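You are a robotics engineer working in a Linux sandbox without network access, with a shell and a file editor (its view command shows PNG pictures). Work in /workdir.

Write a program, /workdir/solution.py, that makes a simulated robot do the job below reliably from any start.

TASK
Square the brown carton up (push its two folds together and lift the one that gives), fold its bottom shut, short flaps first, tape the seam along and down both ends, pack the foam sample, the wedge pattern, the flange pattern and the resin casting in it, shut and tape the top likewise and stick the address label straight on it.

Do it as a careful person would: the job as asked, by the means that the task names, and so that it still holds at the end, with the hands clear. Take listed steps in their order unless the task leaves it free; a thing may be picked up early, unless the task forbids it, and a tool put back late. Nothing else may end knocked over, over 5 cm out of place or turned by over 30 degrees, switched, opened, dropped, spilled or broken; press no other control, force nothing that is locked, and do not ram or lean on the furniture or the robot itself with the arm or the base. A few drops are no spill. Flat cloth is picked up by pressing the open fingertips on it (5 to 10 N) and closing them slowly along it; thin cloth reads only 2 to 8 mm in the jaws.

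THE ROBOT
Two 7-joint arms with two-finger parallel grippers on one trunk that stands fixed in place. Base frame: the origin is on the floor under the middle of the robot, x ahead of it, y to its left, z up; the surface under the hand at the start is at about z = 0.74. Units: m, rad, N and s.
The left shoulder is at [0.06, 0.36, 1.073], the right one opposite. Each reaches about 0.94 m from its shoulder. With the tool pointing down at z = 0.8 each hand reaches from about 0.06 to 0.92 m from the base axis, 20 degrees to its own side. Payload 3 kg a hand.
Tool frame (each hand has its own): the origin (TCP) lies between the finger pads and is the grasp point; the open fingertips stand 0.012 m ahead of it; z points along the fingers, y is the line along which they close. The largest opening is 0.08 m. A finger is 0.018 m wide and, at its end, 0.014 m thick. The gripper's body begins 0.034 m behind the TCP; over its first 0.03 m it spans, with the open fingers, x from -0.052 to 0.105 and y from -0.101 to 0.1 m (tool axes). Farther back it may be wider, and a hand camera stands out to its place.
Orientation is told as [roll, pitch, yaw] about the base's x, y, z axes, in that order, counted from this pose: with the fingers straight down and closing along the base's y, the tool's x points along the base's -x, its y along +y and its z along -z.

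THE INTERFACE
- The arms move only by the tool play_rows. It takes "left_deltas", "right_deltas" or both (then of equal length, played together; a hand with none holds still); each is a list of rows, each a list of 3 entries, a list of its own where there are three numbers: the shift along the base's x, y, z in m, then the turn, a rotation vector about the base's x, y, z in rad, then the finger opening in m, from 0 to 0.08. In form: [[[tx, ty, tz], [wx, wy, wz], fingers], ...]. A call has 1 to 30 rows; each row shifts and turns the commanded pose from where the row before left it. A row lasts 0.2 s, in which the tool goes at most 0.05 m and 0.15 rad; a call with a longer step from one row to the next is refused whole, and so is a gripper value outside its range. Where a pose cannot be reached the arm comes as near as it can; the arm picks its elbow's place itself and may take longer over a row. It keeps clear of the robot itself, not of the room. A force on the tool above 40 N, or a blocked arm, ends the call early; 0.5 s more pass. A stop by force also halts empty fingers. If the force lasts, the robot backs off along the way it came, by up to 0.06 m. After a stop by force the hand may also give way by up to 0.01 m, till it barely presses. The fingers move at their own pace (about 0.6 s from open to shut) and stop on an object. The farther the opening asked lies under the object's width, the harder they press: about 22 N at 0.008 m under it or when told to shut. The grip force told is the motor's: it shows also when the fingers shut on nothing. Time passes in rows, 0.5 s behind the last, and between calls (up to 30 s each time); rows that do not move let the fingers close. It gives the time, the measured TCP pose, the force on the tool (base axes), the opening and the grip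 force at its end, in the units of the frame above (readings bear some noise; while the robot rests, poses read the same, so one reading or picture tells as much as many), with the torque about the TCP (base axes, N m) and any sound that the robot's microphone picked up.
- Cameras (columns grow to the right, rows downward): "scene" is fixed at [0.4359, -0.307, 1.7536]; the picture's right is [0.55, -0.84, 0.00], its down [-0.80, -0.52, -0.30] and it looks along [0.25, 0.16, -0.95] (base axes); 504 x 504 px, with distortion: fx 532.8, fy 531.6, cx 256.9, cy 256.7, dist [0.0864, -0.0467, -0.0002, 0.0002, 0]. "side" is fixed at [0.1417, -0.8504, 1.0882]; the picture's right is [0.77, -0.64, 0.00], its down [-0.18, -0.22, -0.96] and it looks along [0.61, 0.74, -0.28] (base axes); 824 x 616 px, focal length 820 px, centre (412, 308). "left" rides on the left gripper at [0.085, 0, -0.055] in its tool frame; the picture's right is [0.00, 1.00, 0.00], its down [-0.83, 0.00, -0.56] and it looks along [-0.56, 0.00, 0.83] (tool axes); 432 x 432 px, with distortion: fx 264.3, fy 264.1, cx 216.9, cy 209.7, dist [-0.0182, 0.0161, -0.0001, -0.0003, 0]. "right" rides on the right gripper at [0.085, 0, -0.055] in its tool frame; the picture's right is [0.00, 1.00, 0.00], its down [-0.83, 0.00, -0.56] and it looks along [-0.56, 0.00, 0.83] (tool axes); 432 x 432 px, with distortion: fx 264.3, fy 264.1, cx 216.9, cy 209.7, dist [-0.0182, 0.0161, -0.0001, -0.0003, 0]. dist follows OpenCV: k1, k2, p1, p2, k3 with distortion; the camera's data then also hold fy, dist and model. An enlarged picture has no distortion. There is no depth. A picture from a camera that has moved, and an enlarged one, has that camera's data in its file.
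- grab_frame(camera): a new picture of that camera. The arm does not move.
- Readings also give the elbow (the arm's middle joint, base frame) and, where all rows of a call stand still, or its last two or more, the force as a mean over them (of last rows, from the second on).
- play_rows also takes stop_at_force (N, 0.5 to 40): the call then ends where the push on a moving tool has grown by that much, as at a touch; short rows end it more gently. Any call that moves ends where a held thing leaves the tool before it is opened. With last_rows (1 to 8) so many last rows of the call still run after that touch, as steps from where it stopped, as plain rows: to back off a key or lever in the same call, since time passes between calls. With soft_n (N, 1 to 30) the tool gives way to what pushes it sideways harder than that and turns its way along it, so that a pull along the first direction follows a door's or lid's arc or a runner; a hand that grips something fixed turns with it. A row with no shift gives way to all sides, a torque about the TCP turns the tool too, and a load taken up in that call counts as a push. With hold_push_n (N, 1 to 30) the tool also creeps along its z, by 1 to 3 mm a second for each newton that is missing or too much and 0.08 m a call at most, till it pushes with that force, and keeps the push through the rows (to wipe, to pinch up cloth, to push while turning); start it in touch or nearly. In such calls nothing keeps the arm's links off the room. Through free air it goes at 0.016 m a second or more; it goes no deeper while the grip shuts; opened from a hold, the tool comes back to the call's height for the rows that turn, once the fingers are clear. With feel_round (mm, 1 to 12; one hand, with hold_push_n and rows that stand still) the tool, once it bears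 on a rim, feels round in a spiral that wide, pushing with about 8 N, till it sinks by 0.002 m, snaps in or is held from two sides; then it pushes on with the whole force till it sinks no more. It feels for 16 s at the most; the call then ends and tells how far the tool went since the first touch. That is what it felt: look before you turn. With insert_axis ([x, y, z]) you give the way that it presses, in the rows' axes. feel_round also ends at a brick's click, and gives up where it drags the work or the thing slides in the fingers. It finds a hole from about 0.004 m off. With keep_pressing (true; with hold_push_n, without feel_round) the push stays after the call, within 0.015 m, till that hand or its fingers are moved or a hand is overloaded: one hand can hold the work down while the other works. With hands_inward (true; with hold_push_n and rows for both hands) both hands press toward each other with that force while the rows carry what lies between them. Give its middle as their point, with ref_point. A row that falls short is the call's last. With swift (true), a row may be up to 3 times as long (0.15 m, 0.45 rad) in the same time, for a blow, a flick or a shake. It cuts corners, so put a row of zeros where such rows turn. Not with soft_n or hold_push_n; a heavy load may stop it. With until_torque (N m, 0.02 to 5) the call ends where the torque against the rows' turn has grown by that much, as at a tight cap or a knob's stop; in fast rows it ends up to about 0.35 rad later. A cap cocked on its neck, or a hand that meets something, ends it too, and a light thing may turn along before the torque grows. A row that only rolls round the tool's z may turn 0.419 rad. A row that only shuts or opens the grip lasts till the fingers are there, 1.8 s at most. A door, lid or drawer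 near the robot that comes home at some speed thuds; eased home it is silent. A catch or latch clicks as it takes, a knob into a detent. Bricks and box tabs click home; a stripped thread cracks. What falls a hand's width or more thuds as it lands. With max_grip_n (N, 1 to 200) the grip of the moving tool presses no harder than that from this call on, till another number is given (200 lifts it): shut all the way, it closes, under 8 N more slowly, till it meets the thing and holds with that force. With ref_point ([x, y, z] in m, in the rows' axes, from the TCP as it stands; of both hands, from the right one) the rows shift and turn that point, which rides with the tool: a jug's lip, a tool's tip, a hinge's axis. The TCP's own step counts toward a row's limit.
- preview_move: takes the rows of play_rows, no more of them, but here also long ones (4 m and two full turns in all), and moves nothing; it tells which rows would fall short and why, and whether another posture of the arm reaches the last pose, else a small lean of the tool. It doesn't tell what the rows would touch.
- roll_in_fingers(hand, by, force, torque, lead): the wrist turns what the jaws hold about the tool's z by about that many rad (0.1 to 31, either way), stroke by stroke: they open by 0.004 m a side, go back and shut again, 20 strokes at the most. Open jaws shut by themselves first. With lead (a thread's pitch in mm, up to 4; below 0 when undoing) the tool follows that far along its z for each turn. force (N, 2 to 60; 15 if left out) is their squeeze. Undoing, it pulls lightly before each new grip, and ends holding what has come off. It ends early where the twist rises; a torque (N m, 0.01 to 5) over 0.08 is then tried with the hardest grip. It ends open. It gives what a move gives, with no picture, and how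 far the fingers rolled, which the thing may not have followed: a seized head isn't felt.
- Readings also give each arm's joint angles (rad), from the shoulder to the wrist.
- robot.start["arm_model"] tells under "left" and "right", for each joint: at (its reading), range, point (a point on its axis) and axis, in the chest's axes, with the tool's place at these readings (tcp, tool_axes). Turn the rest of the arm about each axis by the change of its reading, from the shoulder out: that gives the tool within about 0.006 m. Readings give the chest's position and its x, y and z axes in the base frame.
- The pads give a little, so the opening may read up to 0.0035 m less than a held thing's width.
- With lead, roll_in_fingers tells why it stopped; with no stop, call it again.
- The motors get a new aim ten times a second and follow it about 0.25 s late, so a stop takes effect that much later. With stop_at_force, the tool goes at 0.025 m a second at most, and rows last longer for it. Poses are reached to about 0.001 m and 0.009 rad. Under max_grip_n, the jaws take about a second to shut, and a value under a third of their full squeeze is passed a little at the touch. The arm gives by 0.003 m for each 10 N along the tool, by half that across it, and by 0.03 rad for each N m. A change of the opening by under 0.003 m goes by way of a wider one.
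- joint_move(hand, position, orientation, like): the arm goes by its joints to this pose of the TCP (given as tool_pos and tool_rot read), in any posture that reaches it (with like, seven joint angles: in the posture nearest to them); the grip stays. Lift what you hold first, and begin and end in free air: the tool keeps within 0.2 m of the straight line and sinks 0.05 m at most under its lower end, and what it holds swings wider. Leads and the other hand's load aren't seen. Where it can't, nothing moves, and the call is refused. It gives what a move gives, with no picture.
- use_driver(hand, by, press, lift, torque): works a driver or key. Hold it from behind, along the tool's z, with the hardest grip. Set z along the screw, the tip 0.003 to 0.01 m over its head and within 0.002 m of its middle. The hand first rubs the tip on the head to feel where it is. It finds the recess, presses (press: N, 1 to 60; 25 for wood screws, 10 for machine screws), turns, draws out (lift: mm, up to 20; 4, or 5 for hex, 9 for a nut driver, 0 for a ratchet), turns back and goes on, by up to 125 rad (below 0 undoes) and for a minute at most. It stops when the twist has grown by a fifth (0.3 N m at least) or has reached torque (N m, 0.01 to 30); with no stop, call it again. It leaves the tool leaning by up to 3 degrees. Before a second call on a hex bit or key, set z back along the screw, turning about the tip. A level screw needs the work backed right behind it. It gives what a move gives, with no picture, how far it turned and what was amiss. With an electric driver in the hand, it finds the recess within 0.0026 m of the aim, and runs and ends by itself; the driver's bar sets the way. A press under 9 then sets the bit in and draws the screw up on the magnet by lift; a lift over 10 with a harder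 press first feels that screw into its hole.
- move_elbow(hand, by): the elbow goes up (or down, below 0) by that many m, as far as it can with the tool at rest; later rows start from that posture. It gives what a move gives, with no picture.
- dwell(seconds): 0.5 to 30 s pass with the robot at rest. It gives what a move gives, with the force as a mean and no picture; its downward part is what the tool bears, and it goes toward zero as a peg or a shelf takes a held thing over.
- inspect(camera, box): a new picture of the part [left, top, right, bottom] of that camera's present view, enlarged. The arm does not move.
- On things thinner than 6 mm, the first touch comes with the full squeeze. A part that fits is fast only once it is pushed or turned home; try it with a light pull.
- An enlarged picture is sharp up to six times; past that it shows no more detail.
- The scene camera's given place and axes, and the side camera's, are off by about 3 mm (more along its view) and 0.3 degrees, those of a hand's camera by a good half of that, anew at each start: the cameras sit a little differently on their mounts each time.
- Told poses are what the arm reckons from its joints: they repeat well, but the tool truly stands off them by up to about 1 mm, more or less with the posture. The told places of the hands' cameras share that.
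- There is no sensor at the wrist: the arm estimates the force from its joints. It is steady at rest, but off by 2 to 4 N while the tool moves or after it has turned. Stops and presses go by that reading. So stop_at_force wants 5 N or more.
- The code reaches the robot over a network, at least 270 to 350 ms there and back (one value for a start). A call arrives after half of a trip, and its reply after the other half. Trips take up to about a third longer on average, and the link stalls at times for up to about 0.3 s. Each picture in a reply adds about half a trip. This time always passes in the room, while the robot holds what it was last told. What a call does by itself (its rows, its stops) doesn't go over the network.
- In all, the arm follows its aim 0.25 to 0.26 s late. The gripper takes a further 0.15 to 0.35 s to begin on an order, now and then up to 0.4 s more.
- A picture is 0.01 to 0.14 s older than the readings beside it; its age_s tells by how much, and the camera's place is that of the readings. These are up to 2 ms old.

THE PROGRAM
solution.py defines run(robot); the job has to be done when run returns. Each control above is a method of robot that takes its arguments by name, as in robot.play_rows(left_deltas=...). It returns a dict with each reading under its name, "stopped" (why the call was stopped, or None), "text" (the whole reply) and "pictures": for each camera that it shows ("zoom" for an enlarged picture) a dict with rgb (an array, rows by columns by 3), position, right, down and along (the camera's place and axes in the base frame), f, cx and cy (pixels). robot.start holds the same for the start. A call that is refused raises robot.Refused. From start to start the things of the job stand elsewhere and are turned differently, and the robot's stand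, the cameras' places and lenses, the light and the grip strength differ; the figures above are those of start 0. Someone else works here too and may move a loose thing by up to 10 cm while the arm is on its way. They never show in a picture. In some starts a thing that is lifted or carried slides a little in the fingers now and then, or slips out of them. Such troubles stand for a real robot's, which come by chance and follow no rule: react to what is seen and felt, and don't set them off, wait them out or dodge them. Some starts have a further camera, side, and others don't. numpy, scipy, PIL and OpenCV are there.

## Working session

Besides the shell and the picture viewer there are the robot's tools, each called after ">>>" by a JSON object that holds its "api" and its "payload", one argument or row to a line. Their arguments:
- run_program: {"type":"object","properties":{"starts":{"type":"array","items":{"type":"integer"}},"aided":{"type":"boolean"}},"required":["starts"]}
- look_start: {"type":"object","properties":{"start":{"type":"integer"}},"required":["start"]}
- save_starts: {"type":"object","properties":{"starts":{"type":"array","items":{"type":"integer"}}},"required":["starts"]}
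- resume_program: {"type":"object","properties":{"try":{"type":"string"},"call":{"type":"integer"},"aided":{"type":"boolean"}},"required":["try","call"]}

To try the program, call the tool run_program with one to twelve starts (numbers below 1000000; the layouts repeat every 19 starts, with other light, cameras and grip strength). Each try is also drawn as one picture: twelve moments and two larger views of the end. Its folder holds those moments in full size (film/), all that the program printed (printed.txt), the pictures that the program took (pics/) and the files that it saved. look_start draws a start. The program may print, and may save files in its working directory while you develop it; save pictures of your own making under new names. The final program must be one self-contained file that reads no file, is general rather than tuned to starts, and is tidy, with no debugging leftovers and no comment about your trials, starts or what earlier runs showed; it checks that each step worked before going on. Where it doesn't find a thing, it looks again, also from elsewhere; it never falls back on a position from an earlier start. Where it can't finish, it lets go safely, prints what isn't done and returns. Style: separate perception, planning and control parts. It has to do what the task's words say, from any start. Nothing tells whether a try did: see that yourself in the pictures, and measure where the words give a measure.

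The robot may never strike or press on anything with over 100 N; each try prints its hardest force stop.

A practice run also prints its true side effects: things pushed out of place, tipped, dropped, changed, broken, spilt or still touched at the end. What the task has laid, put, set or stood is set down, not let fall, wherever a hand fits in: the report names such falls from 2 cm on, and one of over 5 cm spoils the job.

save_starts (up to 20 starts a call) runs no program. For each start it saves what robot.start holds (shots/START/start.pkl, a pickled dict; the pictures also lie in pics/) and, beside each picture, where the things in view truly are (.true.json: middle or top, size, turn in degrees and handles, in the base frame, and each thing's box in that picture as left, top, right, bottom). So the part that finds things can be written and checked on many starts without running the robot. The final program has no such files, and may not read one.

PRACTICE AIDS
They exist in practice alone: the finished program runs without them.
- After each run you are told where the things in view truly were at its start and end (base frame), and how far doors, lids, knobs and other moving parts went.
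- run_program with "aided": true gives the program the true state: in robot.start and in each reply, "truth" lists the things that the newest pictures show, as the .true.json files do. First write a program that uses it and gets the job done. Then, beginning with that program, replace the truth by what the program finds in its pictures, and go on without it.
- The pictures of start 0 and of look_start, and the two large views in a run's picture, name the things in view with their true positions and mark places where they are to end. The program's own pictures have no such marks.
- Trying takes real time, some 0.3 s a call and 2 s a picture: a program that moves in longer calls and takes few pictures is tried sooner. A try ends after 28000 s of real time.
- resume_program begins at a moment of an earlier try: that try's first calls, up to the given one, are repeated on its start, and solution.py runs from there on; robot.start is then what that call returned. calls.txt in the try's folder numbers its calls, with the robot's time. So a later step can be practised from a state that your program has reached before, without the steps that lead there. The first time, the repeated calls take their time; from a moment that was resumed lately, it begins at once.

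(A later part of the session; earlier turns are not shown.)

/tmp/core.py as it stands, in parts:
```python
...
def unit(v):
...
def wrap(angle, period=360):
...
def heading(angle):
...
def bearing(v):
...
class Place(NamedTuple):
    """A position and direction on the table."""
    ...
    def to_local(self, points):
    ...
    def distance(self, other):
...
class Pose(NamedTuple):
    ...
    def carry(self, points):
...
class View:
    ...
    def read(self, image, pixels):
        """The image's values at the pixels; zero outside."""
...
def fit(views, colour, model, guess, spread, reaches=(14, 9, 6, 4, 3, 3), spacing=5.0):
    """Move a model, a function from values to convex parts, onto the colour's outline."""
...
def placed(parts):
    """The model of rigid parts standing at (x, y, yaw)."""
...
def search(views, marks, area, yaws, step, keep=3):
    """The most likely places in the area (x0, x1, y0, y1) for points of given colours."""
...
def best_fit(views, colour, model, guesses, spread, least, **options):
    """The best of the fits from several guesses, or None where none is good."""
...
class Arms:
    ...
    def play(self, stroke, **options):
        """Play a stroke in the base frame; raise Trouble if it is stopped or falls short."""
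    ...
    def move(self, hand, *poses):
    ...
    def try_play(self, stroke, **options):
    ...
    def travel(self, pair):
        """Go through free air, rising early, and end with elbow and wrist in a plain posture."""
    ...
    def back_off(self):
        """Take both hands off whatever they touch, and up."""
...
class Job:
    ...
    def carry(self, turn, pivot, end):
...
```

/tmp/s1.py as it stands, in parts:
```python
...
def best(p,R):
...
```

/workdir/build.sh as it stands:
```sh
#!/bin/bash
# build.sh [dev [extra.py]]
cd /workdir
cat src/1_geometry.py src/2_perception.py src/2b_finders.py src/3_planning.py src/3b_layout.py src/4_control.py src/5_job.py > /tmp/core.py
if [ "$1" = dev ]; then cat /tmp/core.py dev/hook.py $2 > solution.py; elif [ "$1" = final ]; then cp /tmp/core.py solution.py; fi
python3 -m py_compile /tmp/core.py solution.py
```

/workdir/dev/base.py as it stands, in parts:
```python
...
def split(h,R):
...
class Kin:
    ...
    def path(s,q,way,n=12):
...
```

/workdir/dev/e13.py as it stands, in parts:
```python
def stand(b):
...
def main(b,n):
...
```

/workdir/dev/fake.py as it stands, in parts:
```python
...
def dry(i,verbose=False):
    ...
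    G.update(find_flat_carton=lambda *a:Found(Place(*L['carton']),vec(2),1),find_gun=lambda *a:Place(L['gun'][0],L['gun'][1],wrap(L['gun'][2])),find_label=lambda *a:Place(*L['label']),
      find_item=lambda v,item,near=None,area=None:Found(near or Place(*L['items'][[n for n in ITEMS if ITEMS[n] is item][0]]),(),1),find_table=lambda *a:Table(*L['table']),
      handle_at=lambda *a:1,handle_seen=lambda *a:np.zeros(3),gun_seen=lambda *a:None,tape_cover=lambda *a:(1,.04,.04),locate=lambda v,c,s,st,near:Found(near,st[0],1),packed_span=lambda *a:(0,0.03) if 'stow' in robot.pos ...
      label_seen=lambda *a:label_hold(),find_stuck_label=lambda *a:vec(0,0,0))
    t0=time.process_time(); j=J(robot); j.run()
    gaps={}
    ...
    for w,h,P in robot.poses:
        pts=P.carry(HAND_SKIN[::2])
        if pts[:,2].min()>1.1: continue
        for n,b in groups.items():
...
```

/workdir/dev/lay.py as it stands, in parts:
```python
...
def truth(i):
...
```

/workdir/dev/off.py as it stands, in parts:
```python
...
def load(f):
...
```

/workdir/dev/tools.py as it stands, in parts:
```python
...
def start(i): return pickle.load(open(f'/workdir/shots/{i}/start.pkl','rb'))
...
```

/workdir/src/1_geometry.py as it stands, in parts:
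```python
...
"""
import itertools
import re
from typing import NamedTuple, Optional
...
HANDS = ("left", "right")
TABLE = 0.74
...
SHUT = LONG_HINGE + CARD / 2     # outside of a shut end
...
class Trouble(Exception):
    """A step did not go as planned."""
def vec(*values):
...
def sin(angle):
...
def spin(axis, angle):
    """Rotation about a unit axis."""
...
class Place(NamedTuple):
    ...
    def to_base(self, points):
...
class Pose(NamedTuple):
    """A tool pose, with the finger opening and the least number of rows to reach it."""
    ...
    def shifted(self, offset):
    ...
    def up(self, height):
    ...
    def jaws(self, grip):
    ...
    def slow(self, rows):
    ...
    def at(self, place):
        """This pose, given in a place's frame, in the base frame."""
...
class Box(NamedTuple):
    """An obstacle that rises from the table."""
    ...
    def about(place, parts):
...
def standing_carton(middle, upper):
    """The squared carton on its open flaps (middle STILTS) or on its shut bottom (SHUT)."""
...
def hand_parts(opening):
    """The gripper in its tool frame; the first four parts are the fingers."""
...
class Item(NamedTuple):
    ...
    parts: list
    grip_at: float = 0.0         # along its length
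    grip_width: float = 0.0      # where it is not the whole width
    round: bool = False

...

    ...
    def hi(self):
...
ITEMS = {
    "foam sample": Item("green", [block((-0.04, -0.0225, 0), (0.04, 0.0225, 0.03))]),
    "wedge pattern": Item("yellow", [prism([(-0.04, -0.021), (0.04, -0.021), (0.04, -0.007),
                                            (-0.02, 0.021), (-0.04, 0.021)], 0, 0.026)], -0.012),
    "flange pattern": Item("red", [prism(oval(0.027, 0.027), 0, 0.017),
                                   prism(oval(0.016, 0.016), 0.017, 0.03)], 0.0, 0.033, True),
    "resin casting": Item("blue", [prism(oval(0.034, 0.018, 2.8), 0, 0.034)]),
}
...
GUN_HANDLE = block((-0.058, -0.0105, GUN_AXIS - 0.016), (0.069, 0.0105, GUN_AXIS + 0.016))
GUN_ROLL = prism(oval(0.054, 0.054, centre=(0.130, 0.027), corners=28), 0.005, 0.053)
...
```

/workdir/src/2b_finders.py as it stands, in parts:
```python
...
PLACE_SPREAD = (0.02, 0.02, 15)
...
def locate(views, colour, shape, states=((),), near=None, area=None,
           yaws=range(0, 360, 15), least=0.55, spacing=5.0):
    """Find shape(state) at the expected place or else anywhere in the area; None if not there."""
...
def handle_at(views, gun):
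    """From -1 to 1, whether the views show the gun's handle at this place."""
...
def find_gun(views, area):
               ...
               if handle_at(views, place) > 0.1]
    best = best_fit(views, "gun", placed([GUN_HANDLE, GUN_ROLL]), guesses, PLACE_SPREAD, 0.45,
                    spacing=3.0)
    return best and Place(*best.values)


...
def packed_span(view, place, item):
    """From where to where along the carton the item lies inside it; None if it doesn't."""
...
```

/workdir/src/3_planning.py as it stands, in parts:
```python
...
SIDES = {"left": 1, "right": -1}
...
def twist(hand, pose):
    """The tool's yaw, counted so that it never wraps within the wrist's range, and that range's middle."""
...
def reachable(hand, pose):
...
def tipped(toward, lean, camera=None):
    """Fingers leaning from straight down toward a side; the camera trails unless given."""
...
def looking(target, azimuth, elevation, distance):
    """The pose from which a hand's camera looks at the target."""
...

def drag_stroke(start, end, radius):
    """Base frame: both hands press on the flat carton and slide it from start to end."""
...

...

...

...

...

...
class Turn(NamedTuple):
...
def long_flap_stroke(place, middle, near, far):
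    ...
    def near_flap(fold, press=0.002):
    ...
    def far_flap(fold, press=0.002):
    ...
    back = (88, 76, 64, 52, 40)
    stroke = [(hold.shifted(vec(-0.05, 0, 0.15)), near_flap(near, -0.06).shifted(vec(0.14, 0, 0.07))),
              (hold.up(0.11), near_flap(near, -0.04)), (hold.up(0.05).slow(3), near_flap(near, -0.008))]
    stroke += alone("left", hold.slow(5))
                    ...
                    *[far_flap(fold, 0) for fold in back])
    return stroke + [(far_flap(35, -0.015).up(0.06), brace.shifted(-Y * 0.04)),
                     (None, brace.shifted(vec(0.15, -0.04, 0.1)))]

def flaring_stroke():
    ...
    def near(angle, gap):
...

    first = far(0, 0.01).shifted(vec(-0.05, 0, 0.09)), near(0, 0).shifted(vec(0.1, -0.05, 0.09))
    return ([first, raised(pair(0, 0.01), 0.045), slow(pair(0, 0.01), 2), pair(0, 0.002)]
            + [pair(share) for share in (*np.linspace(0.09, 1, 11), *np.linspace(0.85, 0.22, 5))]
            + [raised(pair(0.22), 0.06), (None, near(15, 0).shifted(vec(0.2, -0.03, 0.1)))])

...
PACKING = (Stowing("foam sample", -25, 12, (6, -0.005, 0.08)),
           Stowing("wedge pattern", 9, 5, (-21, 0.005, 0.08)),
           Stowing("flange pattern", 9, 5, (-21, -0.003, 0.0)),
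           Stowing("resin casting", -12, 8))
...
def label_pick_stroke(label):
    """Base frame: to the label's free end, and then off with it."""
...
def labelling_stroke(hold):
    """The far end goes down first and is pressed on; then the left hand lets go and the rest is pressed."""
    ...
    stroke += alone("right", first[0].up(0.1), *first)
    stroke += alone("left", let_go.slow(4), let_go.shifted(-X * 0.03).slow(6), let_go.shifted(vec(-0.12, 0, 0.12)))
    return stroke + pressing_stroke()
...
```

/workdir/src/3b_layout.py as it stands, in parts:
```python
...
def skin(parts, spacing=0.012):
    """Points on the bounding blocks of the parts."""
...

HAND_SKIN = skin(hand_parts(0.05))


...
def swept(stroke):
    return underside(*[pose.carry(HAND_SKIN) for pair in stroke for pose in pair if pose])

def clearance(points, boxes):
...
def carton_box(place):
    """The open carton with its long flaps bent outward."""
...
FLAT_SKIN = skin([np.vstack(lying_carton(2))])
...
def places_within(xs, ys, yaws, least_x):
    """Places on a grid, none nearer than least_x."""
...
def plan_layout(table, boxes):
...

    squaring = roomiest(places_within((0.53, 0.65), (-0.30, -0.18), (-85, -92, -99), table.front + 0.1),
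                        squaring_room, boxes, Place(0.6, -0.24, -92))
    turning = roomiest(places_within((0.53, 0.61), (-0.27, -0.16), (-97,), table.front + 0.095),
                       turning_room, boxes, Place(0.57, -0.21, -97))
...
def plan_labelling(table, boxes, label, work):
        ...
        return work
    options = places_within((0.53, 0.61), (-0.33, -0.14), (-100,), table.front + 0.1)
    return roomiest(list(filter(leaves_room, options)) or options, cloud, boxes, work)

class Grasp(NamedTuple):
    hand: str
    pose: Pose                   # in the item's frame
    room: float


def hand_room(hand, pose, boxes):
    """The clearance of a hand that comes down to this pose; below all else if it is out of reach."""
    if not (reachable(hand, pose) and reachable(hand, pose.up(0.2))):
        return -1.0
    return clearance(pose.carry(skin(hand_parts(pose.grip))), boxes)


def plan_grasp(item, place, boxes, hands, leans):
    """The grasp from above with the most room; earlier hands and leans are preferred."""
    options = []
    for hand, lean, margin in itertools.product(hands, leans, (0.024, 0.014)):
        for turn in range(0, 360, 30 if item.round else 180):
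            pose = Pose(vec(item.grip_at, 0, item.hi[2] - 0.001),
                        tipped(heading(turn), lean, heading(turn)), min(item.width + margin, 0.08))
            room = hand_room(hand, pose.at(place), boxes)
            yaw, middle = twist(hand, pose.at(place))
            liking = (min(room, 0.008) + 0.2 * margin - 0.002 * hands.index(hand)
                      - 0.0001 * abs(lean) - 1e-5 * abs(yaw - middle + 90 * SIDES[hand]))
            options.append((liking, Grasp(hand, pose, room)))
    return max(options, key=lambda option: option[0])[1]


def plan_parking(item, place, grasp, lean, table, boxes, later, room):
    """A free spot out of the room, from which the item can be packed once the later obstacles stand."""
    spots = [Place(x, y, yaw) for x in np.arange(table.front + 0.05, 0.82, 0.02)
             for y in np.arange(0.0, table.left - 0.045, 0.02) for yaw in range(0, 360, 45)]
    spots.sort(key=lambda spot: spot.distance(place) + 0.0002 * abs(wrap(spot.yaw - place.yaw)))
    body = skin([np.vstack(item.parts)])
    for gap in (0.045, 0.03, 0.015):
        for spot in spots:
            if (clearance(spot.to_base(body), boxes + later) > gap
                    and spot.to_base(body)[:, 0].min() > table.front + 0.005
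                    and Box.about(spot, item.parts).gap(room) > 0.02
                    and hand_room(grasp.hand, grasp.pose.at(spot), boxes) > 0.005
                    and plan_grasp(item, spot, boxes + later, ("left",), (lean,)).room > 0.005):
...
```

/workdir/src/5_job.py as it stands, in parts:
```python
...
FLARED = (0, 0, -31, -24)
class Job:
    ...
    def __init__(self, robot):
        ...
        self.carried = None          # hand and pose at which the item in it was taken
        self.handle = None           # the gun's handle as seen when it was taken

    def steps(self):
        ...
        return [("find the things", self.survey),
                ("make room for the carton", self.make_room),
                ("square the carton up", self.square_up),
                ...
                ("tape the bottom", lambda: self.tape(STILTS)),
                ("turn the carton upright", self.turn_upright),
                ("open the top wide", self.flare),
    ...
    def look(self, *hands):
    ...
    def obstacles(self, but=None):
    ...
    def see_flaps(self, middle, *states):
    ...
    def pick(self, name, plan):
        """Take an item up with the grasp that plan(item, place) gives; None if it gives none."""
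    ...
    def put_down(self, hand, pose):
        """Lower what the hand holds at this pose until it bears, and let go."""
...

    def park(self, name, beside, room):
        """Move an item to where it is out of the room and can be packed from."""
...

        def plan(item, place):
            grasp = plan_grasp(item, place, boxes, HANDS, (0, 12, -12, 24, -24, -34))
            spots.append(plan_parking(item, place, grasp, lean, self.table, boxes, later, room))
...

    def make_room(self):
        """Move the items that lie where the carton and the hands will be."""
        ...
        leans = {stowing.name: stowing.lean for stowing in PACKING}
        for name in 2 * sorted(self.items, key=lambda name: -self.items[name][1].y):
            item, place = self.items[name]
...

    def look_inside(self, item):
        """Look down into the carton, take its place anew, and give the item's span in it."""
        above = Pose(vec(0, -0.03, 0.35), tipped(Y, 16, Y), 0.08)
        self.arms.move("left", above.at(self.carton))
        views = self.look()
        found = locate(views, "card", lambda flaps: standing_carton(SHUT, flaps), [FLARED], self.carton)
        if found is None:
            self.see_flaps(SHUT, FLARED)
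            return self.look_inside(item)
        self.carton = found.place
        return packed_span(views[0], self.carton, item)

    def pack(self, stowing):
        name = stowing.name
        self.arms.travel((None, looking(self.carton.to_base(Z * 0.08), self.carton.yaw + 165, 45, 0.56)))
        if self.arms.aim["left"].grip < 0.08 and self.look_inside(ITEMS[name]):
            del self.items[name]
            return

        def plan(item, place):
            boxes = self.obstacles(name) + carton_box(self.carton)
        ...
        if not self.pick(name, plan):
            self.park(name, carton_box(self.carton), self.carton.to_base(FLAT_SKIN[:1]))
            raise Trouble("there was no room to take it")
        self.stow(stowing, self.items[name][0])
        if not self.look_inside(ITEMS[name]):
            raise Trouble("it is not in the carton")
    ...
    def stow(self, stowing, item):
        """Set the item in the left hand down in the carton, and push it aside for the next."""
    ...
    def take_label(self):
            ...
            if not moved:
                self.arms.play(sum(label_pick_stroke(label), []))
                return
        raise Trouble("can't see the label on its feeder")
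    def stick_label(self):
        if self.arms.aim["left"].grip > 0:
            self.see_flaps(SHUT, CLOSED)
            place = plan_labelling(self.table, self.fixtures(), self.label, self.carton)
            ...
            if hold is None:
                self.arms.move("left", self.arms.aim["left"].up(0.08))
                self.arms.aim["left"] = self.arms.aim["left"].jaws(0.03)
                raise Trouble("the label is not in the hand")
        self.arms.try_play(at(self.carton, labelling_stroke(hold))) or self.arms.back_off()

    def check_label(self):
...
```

```bash
cd /workdir && cat dev/lib3.py | cut -c1-240; python3 -c "
import sys; sys.path.insert(0,'dev')
from lay import *
T=truth(3)
for n,t in T.items(): print(n,{k:v for k,v in t.items() if k not in('name','box')})
" | cut -c1-330; ls runs/042_start3; tail -3 runs/042_start3/calls.txt | cut -c1-200
```

```text
def gun_pose(roller,t,tilt,ug=0.058,slip=0):
    fwd=np.cross(t,Z); al=rad(40-tilt)
    u=-Z*np.cos(al)+fwd*np.sin(al); v=np.cross(-t,u)
    R=np.column_stack([-u,v,t])@ry(slip); return roller-u*(0.2355-ug)+v*0.034,R
def slip_of(b):
    G=b.truth['red tape gun']; R=b.pose('right')[1]; d=R.T@(V(*G['centre'])-V(*G['handles'][0]))
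    s=np.arctan2(d[2],-d[0]); log_('slip',round(deg(s),1),d,R.T@(V(*G['handles'][0])-b.pose('right')[0])); return s
def take_gun(b,to,t):
    G=b.truth['red tape gun']; y=rad(G['yaw']); u=V(np.cos(y),np.sin(y),0); log_(G)
    H=V(*G['handles'][0])+u*0.058; R=rz(y)@DOWN
    b.go(right=[(H+Z*0.2,R,0.045),(H+Z*0.03,R),(H,R,None,3),(H,R,0.0,4)])
    way=gun_way(H,to,t); b.go(right=[(H+Z*0.03,None,None,4)]+way[:1],log='lift'); b.go(right=way[1:],log='up')
def gun_way(H,to,t):
    M=V(0.58,-0.47,0.99); t=rz(rad(-14))@t; p,R=gun_pose(to,t,53); e=180+deg(np.arctan2(t[1],t[0]))
    return [(M,rz(rad(87))@DOWN,None,14)]+[(M*(1-s)+p*s,rz(rad(100+(e-100)*s*s))@ry(rad(90*s))@rz(rad(-13))@DOWN) for s in np.linspace(0,1,10)[1:]]
def hold_flaps(b,c,a,w,at=-0.08,be=50,press=0.006):
    R=tilted(a,be); p=c+a*at+Z*0.0515-R@V(0.009,0,0.012)
    b.go(left=[(p+Z*0.1-a*0.03,R,0.06),(p+Z*0.05,),(p,None,None,8),(p-Z*press,None,None,3)]); b.state('held')
brown carton {'centre': [0.65, -0.22, 0.742], 'size': [0.22, 0.096, 0.004], 'yaw': -90.0, 'tilt': 0, 'foot_top_z': [0.74, 0.743]}
foam sample {'centre': [0.761, -0.072, 0.755], 'size': [0.08, 0.045, 0.03], 'yaw': -11.0, 'tilt': 0, 'foot_top_z': [0.74, 0.77]}
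brown carton inside {'top': [0.608, -0.22, 0.823], 'size': [0.208, 0.148], 'yaw': -90.0}
wedge pattern {'centre': [0.612, 0.115, 0.753], 'size': [0.08, 0.042, 0.026], 'yaw': -134.0, 'tilt': 0, 'foot_top_z': [0.74, 0.766]}
flange pattern {'centre': [0.59, -0.012, 0.755], 'size': [0.054, 0.054, 0.03], 'yaw': 66.0, 'tilt': 0, 'foot_top_z': [0.74, 0.77]}
resin casting {'centre': [0.489, 0.086, 0.757], 'size': [0.068, 0.036, 0.034], 'yaw': 122.0, 'tilt': 0, 'foot_top_z': [0.74, 0.774]}
address label {'centre': [0.805, 0.04, 0.815], 'size': [0.076, 0.114, 0.0], 'yaw': -90.0, 'tilt': 0, 'foot_top_z': [0.814, 0.816]}
brown carton back bottom flap {'centre': [0.561, -0.38, 0.751], 'handles': [[0.529, -0.416, 0.751]], 'moves': 'turns', 'axis': [0.0, -1.0, 0.0], 'pivot': [0.602, -0.38, 0.751], 'now': 0.0, 'shut_open': [90.0, 0.0]}
brown carton right bottom flap {'centre': [0.565, -0.41, 0.745], 'handles': [[0.533, -0.384, 0.744]], 'moves': 'turns', 'axis': [0.0, 1.0, -0.03], 'pivot': [0.606, -0.41, 0.745], 'now': -0.0, 'shut_open': [90.0, 0.0]}
brown carton back wall {'centre': [0.65, -0.38, 0.751], 'moves': 'turns', 'axis': [-1.0, 0.0, 0.0], 'pivot': [0.65, -0.49, 0.749], 'now': 178.0, 'shut_open': [90.0, 0.0]}
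brown carton right wall {'centre': [0.65, -0.41, 0.745], 'moves': 'turns', 'axis': [-1.0, 0.0, 0.0], 'pivot': [0.65, -0.33, 0.743], 'now': 2.0, 'shut_open': [90.0, 0.0]}
brown carton front bottom flap {'centre': [0.561, -0.22, 0.742], 'handles': [[0.529, -0.184, 0.742]], 'moves': 'turns', 'axis': [0.0, 1.0, 0.0], 'pivot': [0.602, -0.22, 0.742], 'now': 0.0, 'shut_open': [90.0, 0.0]}
brown carton left bottom flap {'centre': [0.565, -0.19, 0.748], 'handles': [[0.533, -0.216, 0.749]], 'moves': 'turns', 'axis': [0.0, -1.0, 0.03], 'pivot': [0.606, -0.19, 0.748], 'now': 0.0, 'shut_open': [90.0, 0.0]}
brown carton back top flap {'centre': [0.739, -0.38, 0.751], 'handles': [[0.771, -0.38, 0.751]], 'moves': 'turns', 'axis': [0.0, 1.0, 0.0], 'pivot': [0.698, -0.38, 0.751], 'now': 0.0, 'shut_open': [90.0, 0.0]}
brown carton right top flap {'centre': [0.735, -0.41, 0.745], 'handles': [[0.767, -0.41, 0.745]], 'moves': 'turns', 'axis': [0.0, -1.0, 0.03], 'pivot': [0.694, -0.41, 0.745], 'now': -0.0, 'shut_open': [90.0, 0.0]}
brown carton left wall {'centre': [0.65, -0.19, 0.748], 'moves': 'turns', 'axis': [-1.0, 0.0, 0.0], 'pivot': [0.65, -0.27, 0.749], 'now': 2.0, 'shut_open': [90.0, 0.0]}
calls.txt
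film
film.png
log.txt
pics
printed.txt
solution.py
211 572.2 s play_rows
212 572.5 s grab_frame
213 573.1 s inspect
```

```bash
cd /workdir && cat > dev/hook.py <<'E'


# ---------------- development hook ----------------
import sys, os, json, pickle, time, traceback
np.set_printoptions(precision=3, suppress=True, linewidth=200)
_LOG = open("log.txt", "a", buffering=1)
_D = {"calls": 0, "truth": {}, "time": 0.0, "pic": 0}
STOP_AT = 99
SUBST = True


def log(*a):
    print("[%d %.0f]" % (_D["calls"], _D["time"]), *a, file=_LOG)


def where():
    f = sys._getframe(); n = []
    while f:
        if f.f_code.co_name not in ("run", "attempt", "<lambda>", "play", "move", "try_play", "call", "_play", "where", "_see", "wrapped", "_attempt") and isinstance(f.f_locals.get("self"), (Job, Arms)):
            n.append(f.f_code.co_name)
        f = f.f_back
    return "/".join(n[::-1])


def mm(v):
    return ",".join("%.0f" % (1000 * x) for x in v)


def pl(p):
    return "None" if p is None else "%.0f,%.0f,%.1f" % (p[0] * 1000, p[1] * 1000, p[2])


class Spy:
    def __init__(self, robot):
        self.r = robot; self.Refused = robot.Refused; self.start = robot.start; self.take(robot.start)

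    def take(self, reply):
        _D["time"] = reply.get("time", _D["time"])
        for t in reply.get("truth") or []:
            _D["truth"][t["name"]] = dict(t, seen=_D["calls"])

    def __getattr__(self, name):
        def call(**kw):
            try:
                reply = getattr(self.r, name)(**kw)
            except self.Refused as e:
                log("REFUSED", name, str(e)[:200]); raise
            _D["calls"] += 1
            self.take(reply)
            if name == "grab_frame":
                _D["pic"] += 1
            if name == "joint_move":
                log("JM", where(), kw["hand"], mm(kw["position"]), np.round(reply[kw["hand"] + "_joint angles"], 1), reply["stopped"])
            if name == "play_rows":
                s = ""
                for h in HANDS:
                    if h + "_deltas" in kw:
                        s += " %s%s F%s w%.0f q%s" % (h[0], mm(reply[h + "_tool_pos"]), ",".join("%.0f" % x for x in reply[h + "_ft_force"]), 1000 * reply[h + "_gripper_width"], ",".join("%.1f" % x for x in reply[h + "_joint angles"]))
                        n = len(kw[h + "_deltas"])
                heard = re.findall(r"heard:(.*)", reply["text"])
                short = re.findall(r"[^\n]*short by[^\n]*", reply["text"])
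                log(" ", where(), n, s, *heard, *(["STOP", reply["stopped"]] if reply["stopped"] else []), *(["SHORT", short[0][:200]] if short else []))
            return reply
        return call


def true_carton():
    T = _D["truth"]
    if "brown carton" not in T or "brown carton inside" not in T:
        return None
    walls = sorted([t for n, t in T.items() if n.endswith(" wall")], key=lambda t: -t["seen"])
    if not walls:
        return None
    F = vec(*T["brown carton"]["centre"]); up = -unit(walls[0]["axis"]); a = heading(T["brown carton"]["yaw"])
    a = unit(a - up * (a @ up)); w = np.cross(a, up)
    th = walls[0]["now"] if "back" not in walls[0]["name"] else 180 - walls[0]["now"]
    if th < 78 and w[2] > 0.9:
        return Place(F[0], F[1], T["brown carton"]["yaw"]), 0.0, th, None
    if w @ (vec(*T["brown carton inside"]["top"]) - F) < 0:
        a, w = -a, -w
    c = F + w * (0.00175 + 0.08 * sin(th)) + a * 0.08 * cos(th)
    place = Place(c[0], c[1], wrap(bearing(a) + 90, 180) - 90)
    flaps = [np.nan] * 4
    for n, t in T.items():
        if n.endswith("flap") and t["pivot"][2] > c[2] + 0.03 and abs(up[2]) > 0.9 and t["seen"] > _D["calls"] - 3:
            q = place.to_local(t["pivot"])
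            flaps[int(q[0] > 0) if abs(q[0]) > 0.06 else 2 + int(q[1] > 0)] = t["now"]
    return place, c[2] - TABLE, th, vec(*flaps)


def true_place(name):
    t = _D["truth"].get(name)
    if t is None or t["seen"] < _D["calls"] - 6:
        return None
    if "gun" in name:
        return Place(*t["handles"][0][:2], t["yaw"])
    return Place(*t["centre"][:2], t["yaw"] + 90 * ("label" in name))


def diff(a, b, period=360):
    return "-" if a is None or b is None else "d%.1f,%.1f,%.1f" % (1000 * (a.x - b.x), 1000 * (a.y - b.y), wrap(a.yaw - b.yaw, period))


_see_carton = Job.see_carton


def _see(self, height, *stages):
    t0 = time.process_time()
    try:
        r = _see_carton(self, height, *stages)
    except Trouble:
        tc = true_carton(); log("SEE FAIL", tc and (pl(tc[0]), tc[1:])); raise
    tc = true_carton()
    log("SEE", where(), pl(self.carton), "stage", r[0], np.round(r[1]), "score %.2f" % _D.get("score", 0), *((diff(self.carton, tc[0]), "h%.0f a%.0f" % (1000 * tc[1], tc[2]), tc[3] if tc[3] is None else np.round(tc[3])) if tc else ()), "cpu%.1f" % (time.process_time() - t0))
    return r


Job.see_carton = _see


def watch(name, show):
    fn = globals()[name]

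    def wrapped(*a, **k):
        t0 = time.process_time()
        r = fn(*a, **k)
        try:
            out = show(r, *a, **k)
            if isinstance(out, list):
                log("SUBST", name); r = out[1]; out = out[0]
            if out is not None:
                log(name.upper(), out, "cpu%.1f" % (time.process_time() - t0))
        except Exception:
            log("hook error", name, traceback.format_exc()[-300:])
        return r
    globals()[name] = wrapped


def s_place(true_name):
    def show(r, *a, **k):
        t = true_place(true_name); text = pl(r) + " " + diff(r, t)
        if SUBST and t and (r is None or r.distance(t) > 0.02 or abs(wrap(r.yaw - t.yaw)) > 10):
            return [text + " true " + pl(t), t]
        return text
    return show


def s_item(r, views, item, near=None, area=None):
    name = [n for n in ITEMS if ITEMS[n].colour == item.colour][0]; t = true_place(name)
    return "%s %s %s %s" % (name.split()[0], pl(r and r.place), diff(r and r.place, t, 360 if "wedge" in name else 180), r and round(r.score, 2))


def s_flat(r, *a, **k):
    t = true_carton()
    return "%s %s %s" % (pl(r and r.place), diff(r and r.place, t and t[0]), r and round(r.score, 2))


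def s_locate(r, views, colour, *a, **k):
    if colour == "card" and r:
        _D["score"] = r.score if _D.get("score_at") != _D["calls"] else max(r.score, _D["score"]); _D["score_at"] = _D["calls"]


def s_handle(r, view, tool, *a, **k):
    t = _D["truth"].get("red tape gun"); s = "None" if r is None else "%.1f %s" % (r[0], mm(r[1:]))
    if t and t["seen"] >= _D["calls"] - 1:
        d = tool.R.T @ (vec(*t["centre"]) - vec(*t["handles"][0]))
        s += " true slip %.1f handle at %s" % (np.degrees(np.arctan2(d[2], -d[0])), mm(tool.R.T @ (vec(*t["handles"][0]) - tool.p)))
    return s


def s_label(r, view, tool):
    t = _D["truth"].get("address label")
    if r is None:
        return "None"
    return "middle %s yaw %.1f" % (mm(tool.carry(r.p)), bearing(tool.R @ r.R[:, 0])) + (" true %s %s" % (mm(t["centre"]), t["yaw"] + 90) if t else "")


def plain(x):
    if isinstance(x, tuple) and hasattr(x, "_fields"):
        return {"@": type(x).__name__, "v": [plain(v) for v in x]}
    if isinstance(x, dict):
        return {k: plain(v) for k, v in x.items()}
    if isinstance(x, (list, tuple)):
        return type(x)(plain(v) for v in x)
    return x


def rich(x):
    if isinstance(x, dict) and "@" in x:
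        r = globals()[x["@"]](*[rich(v) for v in x["v"]])
        if x["@"] == "Item":
            return next((i for i in ITEMS.values() if i.colour == r.colour and np.allclose(i.hi, r.hi)), r)
        return r
    if isinstance(x, dict):
        return {k: rich(v) for k, v in x.items()}
    if isinstance(x, (list, tuple)):
        return type(x)(rich(v) for v in x)
    return x


def things_line():
    tc = true_carton(); out = []
    for n in ITEMS:
        t = _D["truth"].get(n)
        if t and tc:
            out.append("%s %s y%.0f t%.0f" % (n[:2], mm(tc[0].to_local(t["centre"])), wrap(t["yaw"] - tc[0].yaw), t["tilt"]))
    return " | ".join(out)


def run(robot):
    for name, show in dict(find_gun=s_place("red tape gun"), find_label=s_place("address label"), find_item=s_item, find_flat_carton=s_flat, locate=s_locate,
                           handle_seen=s_handle, label_seen=s_label, gun_seen=lambda r, *a: str(r), tape_cover=lambda r, *a: str(np.round(r, 3)),
                           find_table=lambda r, *a: mm(r), packed_span=lambda r, *a: str(r and mm(r)) + " " + things_line(), find_stuck_label=lambda r, *a: str(r),
                           plan_layout=lambda r, *a: " ".join(map(pl, r[:3])), plan_parking=lambda r, *a: pl(r), plan_drag=lambda r, *a: pl(r[0]), plan_labelling=lambda r, *a: pl(r)).items():
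        if name in globals():
            watch(name, show)
    spy = Spy(robot); job = Job(spy); first = 0
    number = int(re.search(r"start(\d+)", os.getcwd()).group(1))
    if robot.start["time"] > 0:
        path = json.load(open("/workdir/dev/resume.json"))[str(number)]
        state = rich(pickle.load(open(path, "rb"))); first = state.pop("step"); _D["calls"] = state.pop("calls"); job.arms.aim = state.pop("aim")
        job.__dict__.update(state)
    steps = job.steps(); names = [n for n, _ in steps]
    job.steps = lambda: steps[first:STOP_AT]
    _attempt_ = job.attempt; _let_go = job.let_go

    def _attempt(name, step):
        k = names.index(name); log("STEP", k, name)
        pickle.dump(plain(dict({a: v for a, v in job.__dict__.items() if a not in ("arms", "steps", "attempt", "let_go")}, step=k, calls=_D["calls"], aim=job.arms.aim)), open("ck%d.pkl" % k, "wb"))
        return _attempt_(name, step)

    def let_go():
        log("TROUBLE", str(sys.exc_info()[1])[:200])
        for cam in ("side", "scene"):
            try:
                spy.grab_frame(camera=cam)
            except robot.Refused:
                pass
        _let_go()
    job.attempt, job.let_go = _attempt, let_go
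    try:
        if "main" in globals():
            main(job, number)
        else:
            job.run()
        if STOP_AT < len(steps):
            _attempt(names[STOP_AT], lambda: None)
    except Exception:
        log("CRASH", traceback.format_exc()[-700:])
    log("END", things_line())
E
cat > res.py <<'E'
#!/usr/bin/env python3
# res.py step run_dir...  -> sets dev/resume.json and prints the call numbers
import sys,json,pickle,re,os
f='/workdir/dev/resume.json'; R=json.load(open(f)) if os.path.exists(f) else {}
for d in sys.argv[2:]:
    p=f'/workdir/runs/{d}/ck{sys.argv[1]}.pkl'; R[re.search(r'start(\d+)',d).group(1)]=p; print(d,pickle.load(open(p,'rb'))['calls'])
json.dump(R,open(f,'w'))
E
cat > sm.sh <<'E'
#!/bin/bash
# sm.sh run_prefix [pattern] : summary lines of logs
for d in /workdir/runs/$1*; do echo "== $(basename $d): $(grep STEP $d/log.txt | tail -1) / $(tail -1 $d/log.txt | cut -c1-12)"; grep -E "${2:-TROUBLE|CRASH|Error|SUBST|REFUSED|FAIL}" $d/log.txt | cut -c1-${3:-170} | head -${4:-6}; done
E
chmod +x res.py sm.sh
```

```text
(no output)
```

```bash
cd /workdir && cat /tmp/a.txt /tmp/b.txt | grep -E "^[0-9]|Could|Not done" | sed -e 's/np.float64//g' -e 's/calls.*S /S /' -e "s/[' ]\+/ /g" -e 's/make_room/mr/g' -e 's/turn_upright/tu/g' -e 's/park\/pick//g' -e 's/ pattern//g' -e 's/feeder/F/g' | cut -c1-420
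```

```text
0 t680 S 0.560,-0.210,-92 M 0.555,-0.270,-97 W 0.555,-0.110,-106 L 0.560,-0.285,-100 { F:mrl : -0.006, F:tul : 0.002} { grasp wedgemr/ : (-0.008), parked : lll , jm : 7}
1 t641 S 0.530,-0.195,-99 M 0.545,-0.195,-97 W 0.580,-0.170,-106 L 0.580,-0.170,-106 { F:mrl : -0.008, gun:square_upr : 0.006} { grasp resin castingmr/ : (-0.008), parked : ll , jm : 6}
2 t710 S 0.530,-0.240,-92 M 0.530,-0.270,-97 W 0.520,-0.110,-106 L 0.530,-0.300,-100 { F:mrl : 0.009, F:stand_upl : 0.001, F:tul : -0.01, F:stick_labell : 0.007} { parked : llll , jm : 9}
Could not pack the foam sample: there was no room to take it
3 t709 S 0.605,-0.240,-92 M 0.560,-0.210,-97 W 0.555,-0.140,-106 L 0.555,-0.140,-106 { F:packr : -0.012} { parked : lllr , grasp foam samplemr/ : None, jm : 8, grasp foam samplepack/pick : None, grasp foam samplepack/ : (-0.012)}
4 t665 S 0.605,-0.240,-92 M 0.575,-0.210,-97 W 0.580,-0.140,-106 L 0.575,-0.150,-100 {} { parked : lll , jm : 6}
5 t664 S 0.530,-0.270,-92 M 0.530,-0.270,-97 W 0.535,-0.170,-106 L 0.530,-0.270,-100 { F:stand_upl : -0.006, F:tul : -0.008, board:tul : -0.007, F:packl : 0.01, board:fold_flapsl : -0.005, F:tapel : 0.005, F:stick_labell : -0.011} { parked : ll , jm : 7}
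6 t679 S 0.530,-0.195,-99 M 0.530,-0.165,-97 W 0.520,-0.110,-106 L 0.530,-0.180,-100 { F:tul : 0.001} { parked : lll , jm : 8}
7 t643 S 0.605,-0.240,-92 M 0.560,-0.210,-97 W 0.580,-0.140,-106 L 0.580,-0.140,-106 {} { parked : ll , jm : 6}
8 t652 S 0.610,-0.240,-92 M 0.605,-0.210,-97 W 0.605,-0.140,-106 L 0.605,-0.140,-106 {} { parked : lll , jm : 6}
9 t656 S 0.530,-0.255,-99 M 0.575,-0.270,-97 W 0.520,-0.170,-106 L 0.520,-0.170,-106 { F:mrl : -0.012, F:stand_upl : -0.004, F:tul : 0.0} { parked : lll , grasp foam samplemr/ : (-0.012), jm : 7}
10 t655 S 0.610,-0.240,-92 M 0.605,-0.210,-97 W 0.605,-0.140,-106 L 0.605,-0.140,-106 { F:mrr : -0.018} { parked : lr , grasp foam samplemr/ : (-0.018), jm : 6}
11 t698 S 0.605,-0.240,-92 M 0.575,-0.210,-97 W 0.580,-0.140,-106 L 0.560,-0.255,-100 { F:mrl : 0.001} { grasp wedgemr/ : (0.001), parked : llll , jm : 5}
12 t715 S 0.605,-0.225,-92 M 0.545,-0.210,-97 W 0.520,-0.140,-106 L 0.530,-0.225,-100 { F:mrl : -0.004} { parked : lll , grasp foam samplemr/ : (-0.004), jm : 8, JM square_up/see_lying_carton/see_cartonleft : (0.0038270438051407835)}
13 t682 S 0.575,-0.270,-92 M 0.530,-0.270,-97 W 0.520,-0.125,-106 L 0.520,-0.125,-106 {} { parked : llll , jm : 5}
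14 t689 S 0.610,-0.240,-92 M 0.605,-0.210,-97 W 0.605,-0.140,-106 L 0.605,-0.140,-106 {} { parked : llrl , grasp wedgemr/ : (0.0), jm : 6}
Could not pack the flange: there was no room to take it
15 t710 S 0.605,-0.225,-99 M 0.560,-0.225,-97 W 0.520,-0.125,-106 L 0.520,-0.125,-106 { board:packr : 0.002} { parked : lllr , grasp flangemr/ : None, jm : 9, grasp flangepack/pick : None, grasp flangepack/ : (-0.002)}
16 t671 S 0.610,-0.240,-92 M 0.605,-0.210,-97 W 0.605,-0.140,-106 L 0.610,-0.180,-100 {} { parked : lll , jm : 5}
17 t654 S 0.545,-0.240,-92 M 0.530,-0.270,-97 W 0.520,-0.200,-106 L 0.530,-0.270,-100 { F:stand_upl : 0.009, F:tul : -0.002, F:stick_labell : 0.005} { parked : ll , jm : 8}
18 t620 S 0.560,-0.195,-99 M 0.560,-0.210,-97 W 0.565,-0.140,-106 L 0.565,-0.140,-106 {} { parked : l , jm : 5}
```

```bash
cd /workdir && python3 - <<'E'
import re
def sub(f,a,b,n=1):
    s=open(f).read(); assert s.count(a)>=1,(f,a); open(f,'w').write(s.replace(a,b) if n==0 else s.replace(a,b,n))
L='src/3b_layout.py'; P='src/3_planning.py'; J='src/5_job.py'; F='src/2b_finders.py'
sub(L,'places_within((0.53, 0.65), (-0.30, -0.18)','places_within((0.485, 0.65), (-0.30, -0.18)')
sub(L,'places_within((0.53, 0.61), (-0.27, -0.16), (-97,)','places_within((0.485, 0.61), (-0.315, -0.16), (-97,)')
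sub(L,'places_within((0.53, 0.61), (-0.33, -0.14), (-100,)','places_within((0.5, 0.61), (-0.33, -0.14), (-100,)')
s=open(L).read(); i=s.index('class Grasp(')
s=s[:i]+'''class Grasp(NamedTuple):
    hand: str
    pose: Pose                   # in the item's frame
    held: Pose                   # the same once the item has settled between the pads
    room: float


def hand_room(hand, pose, boxes):
    """The clearance of a hand that comes down to this pose; below all else if it is out of reach."""
    if not (reachable(hand, pose) and reachable(hand, pose.up(0.2))):
        return -1.0
    return clearance(pose.carry(hand_skin(pose.grip)), boxes)


def plan_grasp(item, place, boxes, hands, leans, rolls=(0,), shifts=(0,)):
    """The grasp from above with the most room; plain ones and earlier hands are preferred."""
    options = []
    for hand, lean, roll, shift, margin in itertools.product(hands, leans, rolls, shifts, (0.024, 0.014)):
        for turn in range(0, 360, 30 if item.round else 180):
            held = Pose(vec(item.grip_at + shift * item.slack, 0, item.hi[2] - 0.001),
                        tipped(heading(turn), lean, heading(turn)), min(item.width + margin, 0.08))
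            pose = held._replace(p=held.p - Z * item.width / 3 * abs(sin(roll)),
                                 R=spin(heading(turn), roll) @ held.R)
            room = hand_room(hand, pose.at(place), boxes)
            yaw, middle = twist(hand, pose.at(place))
            liking = (min(room, 0.008) + 0.2 * margin - 0.002 * hands.index(hand) - 0.002 * abs(shift)
                      - 0.0001 * abs(lean) - 0.0004 * abs(roll)
                      - 1e-5 * abs(yaw - middle + 90 * SIDES[hand]))
            options.append((liking, Grasp(hand, pose, held, room)))
    return max(options, key=lambda option: option[0])[1]


def plan_parking(item, place, grasp, lean, table, boxes, later=(), room=None):
    """A free spot out of the room, from which the left hand can take the item once the later obstacles stand."""
    spots = [Place(x, y, yaw) for x in np.arange(table.front + 0.05, 0.82, 0.02)
             for y in np.arange(-0.06, table.left - 0.045, 0.02) for yaw in range(0, 360, 45)]
    spots.sort(key=lambda spot: spot.distance(place) + 0.0002 * abs(wrap(spot.yaw - place.yaw)))
    body = skin([np.vstack(item.parts)])
    for gap in (0.045, 0.03, 0.015):
        for spot in spots:
            if (clearance(spot.to_base(body), [*boxes, *later]) > gap
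                    and spot.to_base(body)[:, 0].min() > table.front + 0.005
                    and (room is None or Box.about(spot, item.parts).gap(room) > 0.02)
                    and hand_room(grasp.hand, grasp.held.at(spot), boxes) > 0.005
                    and plan_grasp(item, spot, [*boxes, *later], ("left",), (lean,)).room > 0.005):
                return spot
    return None
'''
s=s.replace('''HAND_SKIN = skin(hand_parts(0.05))
''','''@functools.lru_cache(maxsize=None)
def hand_skin(opening=0.05):
    return skin(hand_parts(opening))
''').replace('pose.carry(HAND_SKIN)','pose.carry(hand_skin())')
open(L,'w').write(s)
G='src/1_geometry.py'
sub(G,'import itertools\n','import functools\nimport itertools\n')
sub(G,'''    grip_at: float = 0.0         # along its length
''','''    grip_at: float = 0.0         # along its length
    slack: float = 0.0           # how far from there it may also be held
''')
sub(G,'(0.04, 0.0225, 0.03))]),','(0.04, 0.0225, 0.03))], 0.0, 0.022),')
sub(G,'0, 0.026)], -0.012),','0, 0.026)], -0.012, 0.008),')
sub(G,'0.017, 0.03)], 0.0, 0.033, True)','0.017, 0.03)], 0.0, 0.0, 0.033, True)')
sub(G,'0, 0.034)]),','0, 0.034)], 0.0, 0.008),')
s=open(J).read()
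a=s.index('    def park('); b=s.index('    def make_room')
s=s[:a]+'''    def park(self, name, beside, room=None):
        """Move an item to where it is out of the room and can be packed from, or else a stage nearer."""
        lean = next(stowing.lean for stowing in PACKING if stowing.name == name)
        later = carton_box(self.layout.work)
        boxes = self.obstacles(name) + beside
        spots = []

        def plan(item, place):
            grasp = plan_grasp(item, place, boxes, HANDS, (0, 12, -12, 24, -24, -34), (0, 14, -14), (0, 1, -1))
            if grasp.room < -0.015:
                return None
            spot = plan_parking(item, place, grasp, lean, self.table, boxes, later, room)
            if grasp.hand == "right":
                spot = spot or plan_parking(item, place, grasp, 0, self.table, boxes)
                self.arms.travel((looking(vec(0.55, 0.4, TABLE), 0, 72, 0.5), None))
            spots.append(spot)
            return spot and grasp

        grasp = self.pick(name, plan)
        if grasp:
            self.put_down(grasp.hand, grasp.held.at(spots[-1]))
            self.items[name] = self.items[name][0], spots[-1]

'''+s[b:]
s=s.replace('for name in 2 * sorted(','for name in 3 * sorted(')
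a=s.index('    def look_inside('); b=s.index('        def plan(item, place):\n            boxes = self.obstacles(name) + carton_box(self.carton)')
s=s[:a]+'''    def look_inside(self, item):
        """Look down into the carton, take its place anew, and give the item's span in it."""
        for _ in range(2):
            self.arms.travel(inside_view_poses(self.carton))
            views = self.look()
            found = locate(views, "card", lambda flaps: standing_carton(SHUT, flaps), [FLARED], self.carton)
            if found:
                self.carton = found.place
                return packed_span(views[0], self.carton, item)
            self.see_flaps(SHUT, FLARED)
        raise Trouble("can't see into the carton")

    def pack(self, stowing):
        name = stowing.name
        if name in self.stowed and self.look_inside(ITEMS[name]):
            del self.items[name]
            return
        self.arms.travel((None, inside_view_poses(self.carton)[1]))

'''+s[b:]
s=s.replace('self.park(name, carton_box(self.carton), self.carton.to_base(FLAT_SKIN[:1]))','self.park(name, carton_box(self.carton))')
s=s.replace('''        self.stow(stowing, self.items[name][0])
''','''        self.stowed.add(name)
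        self.stow(stowing, self.items[name][0])
''')
s=s.replace('''        self.handle = None           # the gun's handle as seen when it was taken
''','''        self.stowed = set()          # items that have been carried to the carton
        self.handle = None           # the gun's handle as seen when it was taken
        self.has_label = False
''')
s=s.replace('if self.arms.aim["left"].grip > 0:\n','if not self.has_label:\n')
s=s.replace('''                self.arms.play(sum(label_pick_stroke(label), []))
''','''                there, away = label_pick_stroke(label)
                self.arms.play(there)
                self.has_label = True
                self.arms.play(away)
''')
s=s.replace('''                self.arms.move("left", self.arms.aim["left"].up(0.08))
                self.arms.aim["left"] = self.arms.aim["left"].jaws(0.03)
''','''                self.has_label = False
''')
s=s.replace('''        self.arms.try_play(at(self.carton, labelling_stroke(hold))) or self.arms.back_off()
''','''        if not self.arms.try_play(at(self.carton, labelling_stroke(hold))):
            self.arms.move("left", self.arms.aim["left"].jaws(0.012).slow(4))
            self.arms.back_off()
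''')
open(J,'w').write(s)
sub(P,'''def drag_stroke(''','''def inside_view_poses(place):
    """Base frame: the left camera over the open carton, and the right one well aside."""
    return (Pose(vec(0, -0.03, 0.35), tipped(Y, 16, Y), 0.08).at(place),
            looking(place.to_base(Z * 0.08), place.yaw + 165, 45, 0.56))


def drag_stroke(''')
sub(P,'''    return stroke + [(far_flap(35, -0.015).up(0.06), brace.shifted(-Y * 0.04)),
                     (None, brace.shifted(vec(0.15, -0.04, 0.1)))]''','''    return stroke + [(far_flap(35, -0.015).up(0.06), brace.shifted(-Y * 0.02)), (None, aside)]''')
sub(P,'''    stroke = [(hold.shifted(vec(-0.05, 0, 0.15)), near_flap(near, -0.06).shifted(vec(0.14, 0, 0.07))),
              (hold.up(0.11), near_flap(near, -0.04)), ''','''    aside = Pose(vec(0.13, -0.15 + 0.07 * sin(min(near, 0)), middle + 0.15), tipped(Y, 30))
    stroke = [(hold.shifted(vec(-0.05, 0, 0.15)), aside),
              (hold.up(0.11), near_flap(near, -0.025)), ''')
sub(P,'(None, near(15, 0).shifted(vec(0.2, -0.03, 0.1)))','(None, first[1].shifted(X * 0.08))')
sub(P,'near(0, 0).shifted(vec(0.1, -0.05, 0.09))','near(0, 0).shifted(vec(0.1, -0.01, 0.09))')
sub(P,'let_go.shifted(vec(-0.12, 0, 0.12)))','Pose(let_go.p + vec(-0.1, 0, 0.12), tipped(X, 45, Y)))')
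sub(F,'''    best = best_fit(views, "gun", placed([GUN_HANDLE, GUN_ROLL]), guesses, PLACE_SPREAD, 0.45,
                    spacing=3.0)
    return best and Place(*best.values)''','''    fits = [fit(views, "gun", placed([GUN_HANDLE, GUN_ROLL]), guess, PLACE_SPREAD, spacing=3.0)
            for guess in guesses]
    rated = [(f.score + handle_at(views, Place(*f.values)), Place(*f.values[:2], wrap(f.values[2])))
             for f in fits if f.score > 0.45 and f.count > 30]
    return max(rated)[1] if rated and max(rated)[0] > 1.0 else None''')
E
sed -i 's/HAND_SKIN\[::2\]/hand_skin()[::2]/' dev/fake.py; ./build.sh
cat > /tmp/dry.sh <<'E'
cd /workdir; (python3 dev/fake.py n 0 1 2 3 4 5 6 7 8 9 > /tmp/a.txt 2>&1 &  python3 dev/fake.py n 10 11 12 13 14 15 16 17 18 > /tmp/b.txt 2>&1; wait)
cat /tmp/a.txt /tmp/b.txt | grep -v "All done" | sed -e 's/np.float64//g' -e 's/calls.*cpu/cpu/' -e "s/[' ]\+/ /g" -e 's/make_room/mr/g' -e 's/turn_upright/tu/g' -e 's/park\/pick//g' -e 's/ pattern//g' -e 's/feeder/F/g' -e 's/0\.\([0-9]\{3\}\)/\1/g' | cut -c1-320
E
bash /tmp/dry.sh
```

```text
0 t653 cpu 7 S 560,-210,-92 M 555,-300,-97 W 555,-110,-106 L 560,-285,-100 { F:mrl : 006} { parked : lll }
1 t619 cpu 6 S 510,-195,-99 M 545,-195,-97 W 580,-170,-106 L 580,-170,-106 { F:mrl : 007} { parked : ll }
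2 t675 cpu 11 S 530,-240,-92 M 505,-285,-97 W 520,-110,-106 L 515,-300,-100 { F:mrl : 009, F:stand_upl : 001, F:stick_labell : 007} { parked : llll }
3 t656 cpu 11 S 605,-240,-92 M 560,-210,-97 W 555,-140,-106 L 555,-140,-106 { F:mrl : 0.0} { parked : llll , grasp foam samplemr/ : (-001)}
4 t642 cpu 11 S 605,-240,-92 M 575,-210,-97 W 580,-140,-106 L 575,-150,-100 {} { parked : lll }
5 t637 cpu 7 S 530,-270,-92 M 485,-300,-97 W 535,-170,-106 L 530,-270,-100 { F:stand_upl : -006, F:tul : -008, board:tul : 008, F:packl : 0.01, board:fold_flapsl : -005, F:tapel : 005, F:stick_labell : -011} { parked : ll }
6 t650 cpu 11 S 500,-240,-92 M 500,-180,-97 W 520,-110,-106 L 515,-165,-100 {} { parked : lll }
7 t620 cpu 9 S 605,-240,-92 M 560,-210,-97 W 580,-140,-106 L 580,-140,-106 {} { parked : ll }
8 t629 cpu 8 S 610,-240,-92 M 605,-210,-97 W 605,-140,-106 L 605,-140,-106 {} { parked : lll }
9 t630 cpu 10 S 515,-240,-92 M 485,-270,-97 W 520,-170,-106 L 520,-170,-106 { F:mrl : -001, F:stand_upl : -004, F:tul : 0.0} { parked : lll , grasp foam samplemr/ : (-002)}
10 t631 cpu 8 S 610,-240,-92 M 605,-210,-97 W 605,-140,-106 L 605,-140,-106 { F:mrr : 008} { parked : lr }
11 t679 cpu 12 S 605,-240,-92 M 575,-210,-97 W 580,-140,-106 L 560,-255,-100 {} { parked : llll }
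12 t684 cpu 11 S 605,-225,-92 M 545,-210,-97 W 520,-140,-106 L 515,-225,-100 {} { parked : lll }
13 t662 cpu 12 S 575,-270,-92 M 505,-195,-97 W 520,-125,-106 L 520,-125,-106 {} { parked : llll }
14 t666 cpu 9 S 610,-240,-92 M 605,-210,-97 W 605,-140,-106 L 605,-140,-106 {} { parked : llrl , grasp wedgemr/ : (0.0)}
15 t674 cpu 16 S 605,-225,-99 M 560,-225,-97 W 520,-125,-106 L 520,-125,-106 { board:mrr : 008, F:mrl : 009} { parked : lllrl }
16 t651 cpu 6 S 610,-240,-92 M 605,-210,-97 W 605,-140,-106 L 610,-180,-100 {} { parked : lll }
17 t622 cpu 6 S 545,-240,-92 M 485,-225,-97 W 520,-200,-106 L 515,-225,-100 { F:stand_upl : 009, F:tul : 006, F:stick_labell : 005} { parked : ll }
18 t601 cpu 7 S 560,-195,-99 M 560,-210,-97 W 565,-140,-106 L 565,-140,-106 {} { parked : l }
```

```bash
cd /workdir && echo "ATTEMPTS = 2" > /tmp/x.py && ./build.sh dev /tmp/x.py
```

```text
(no output)
```

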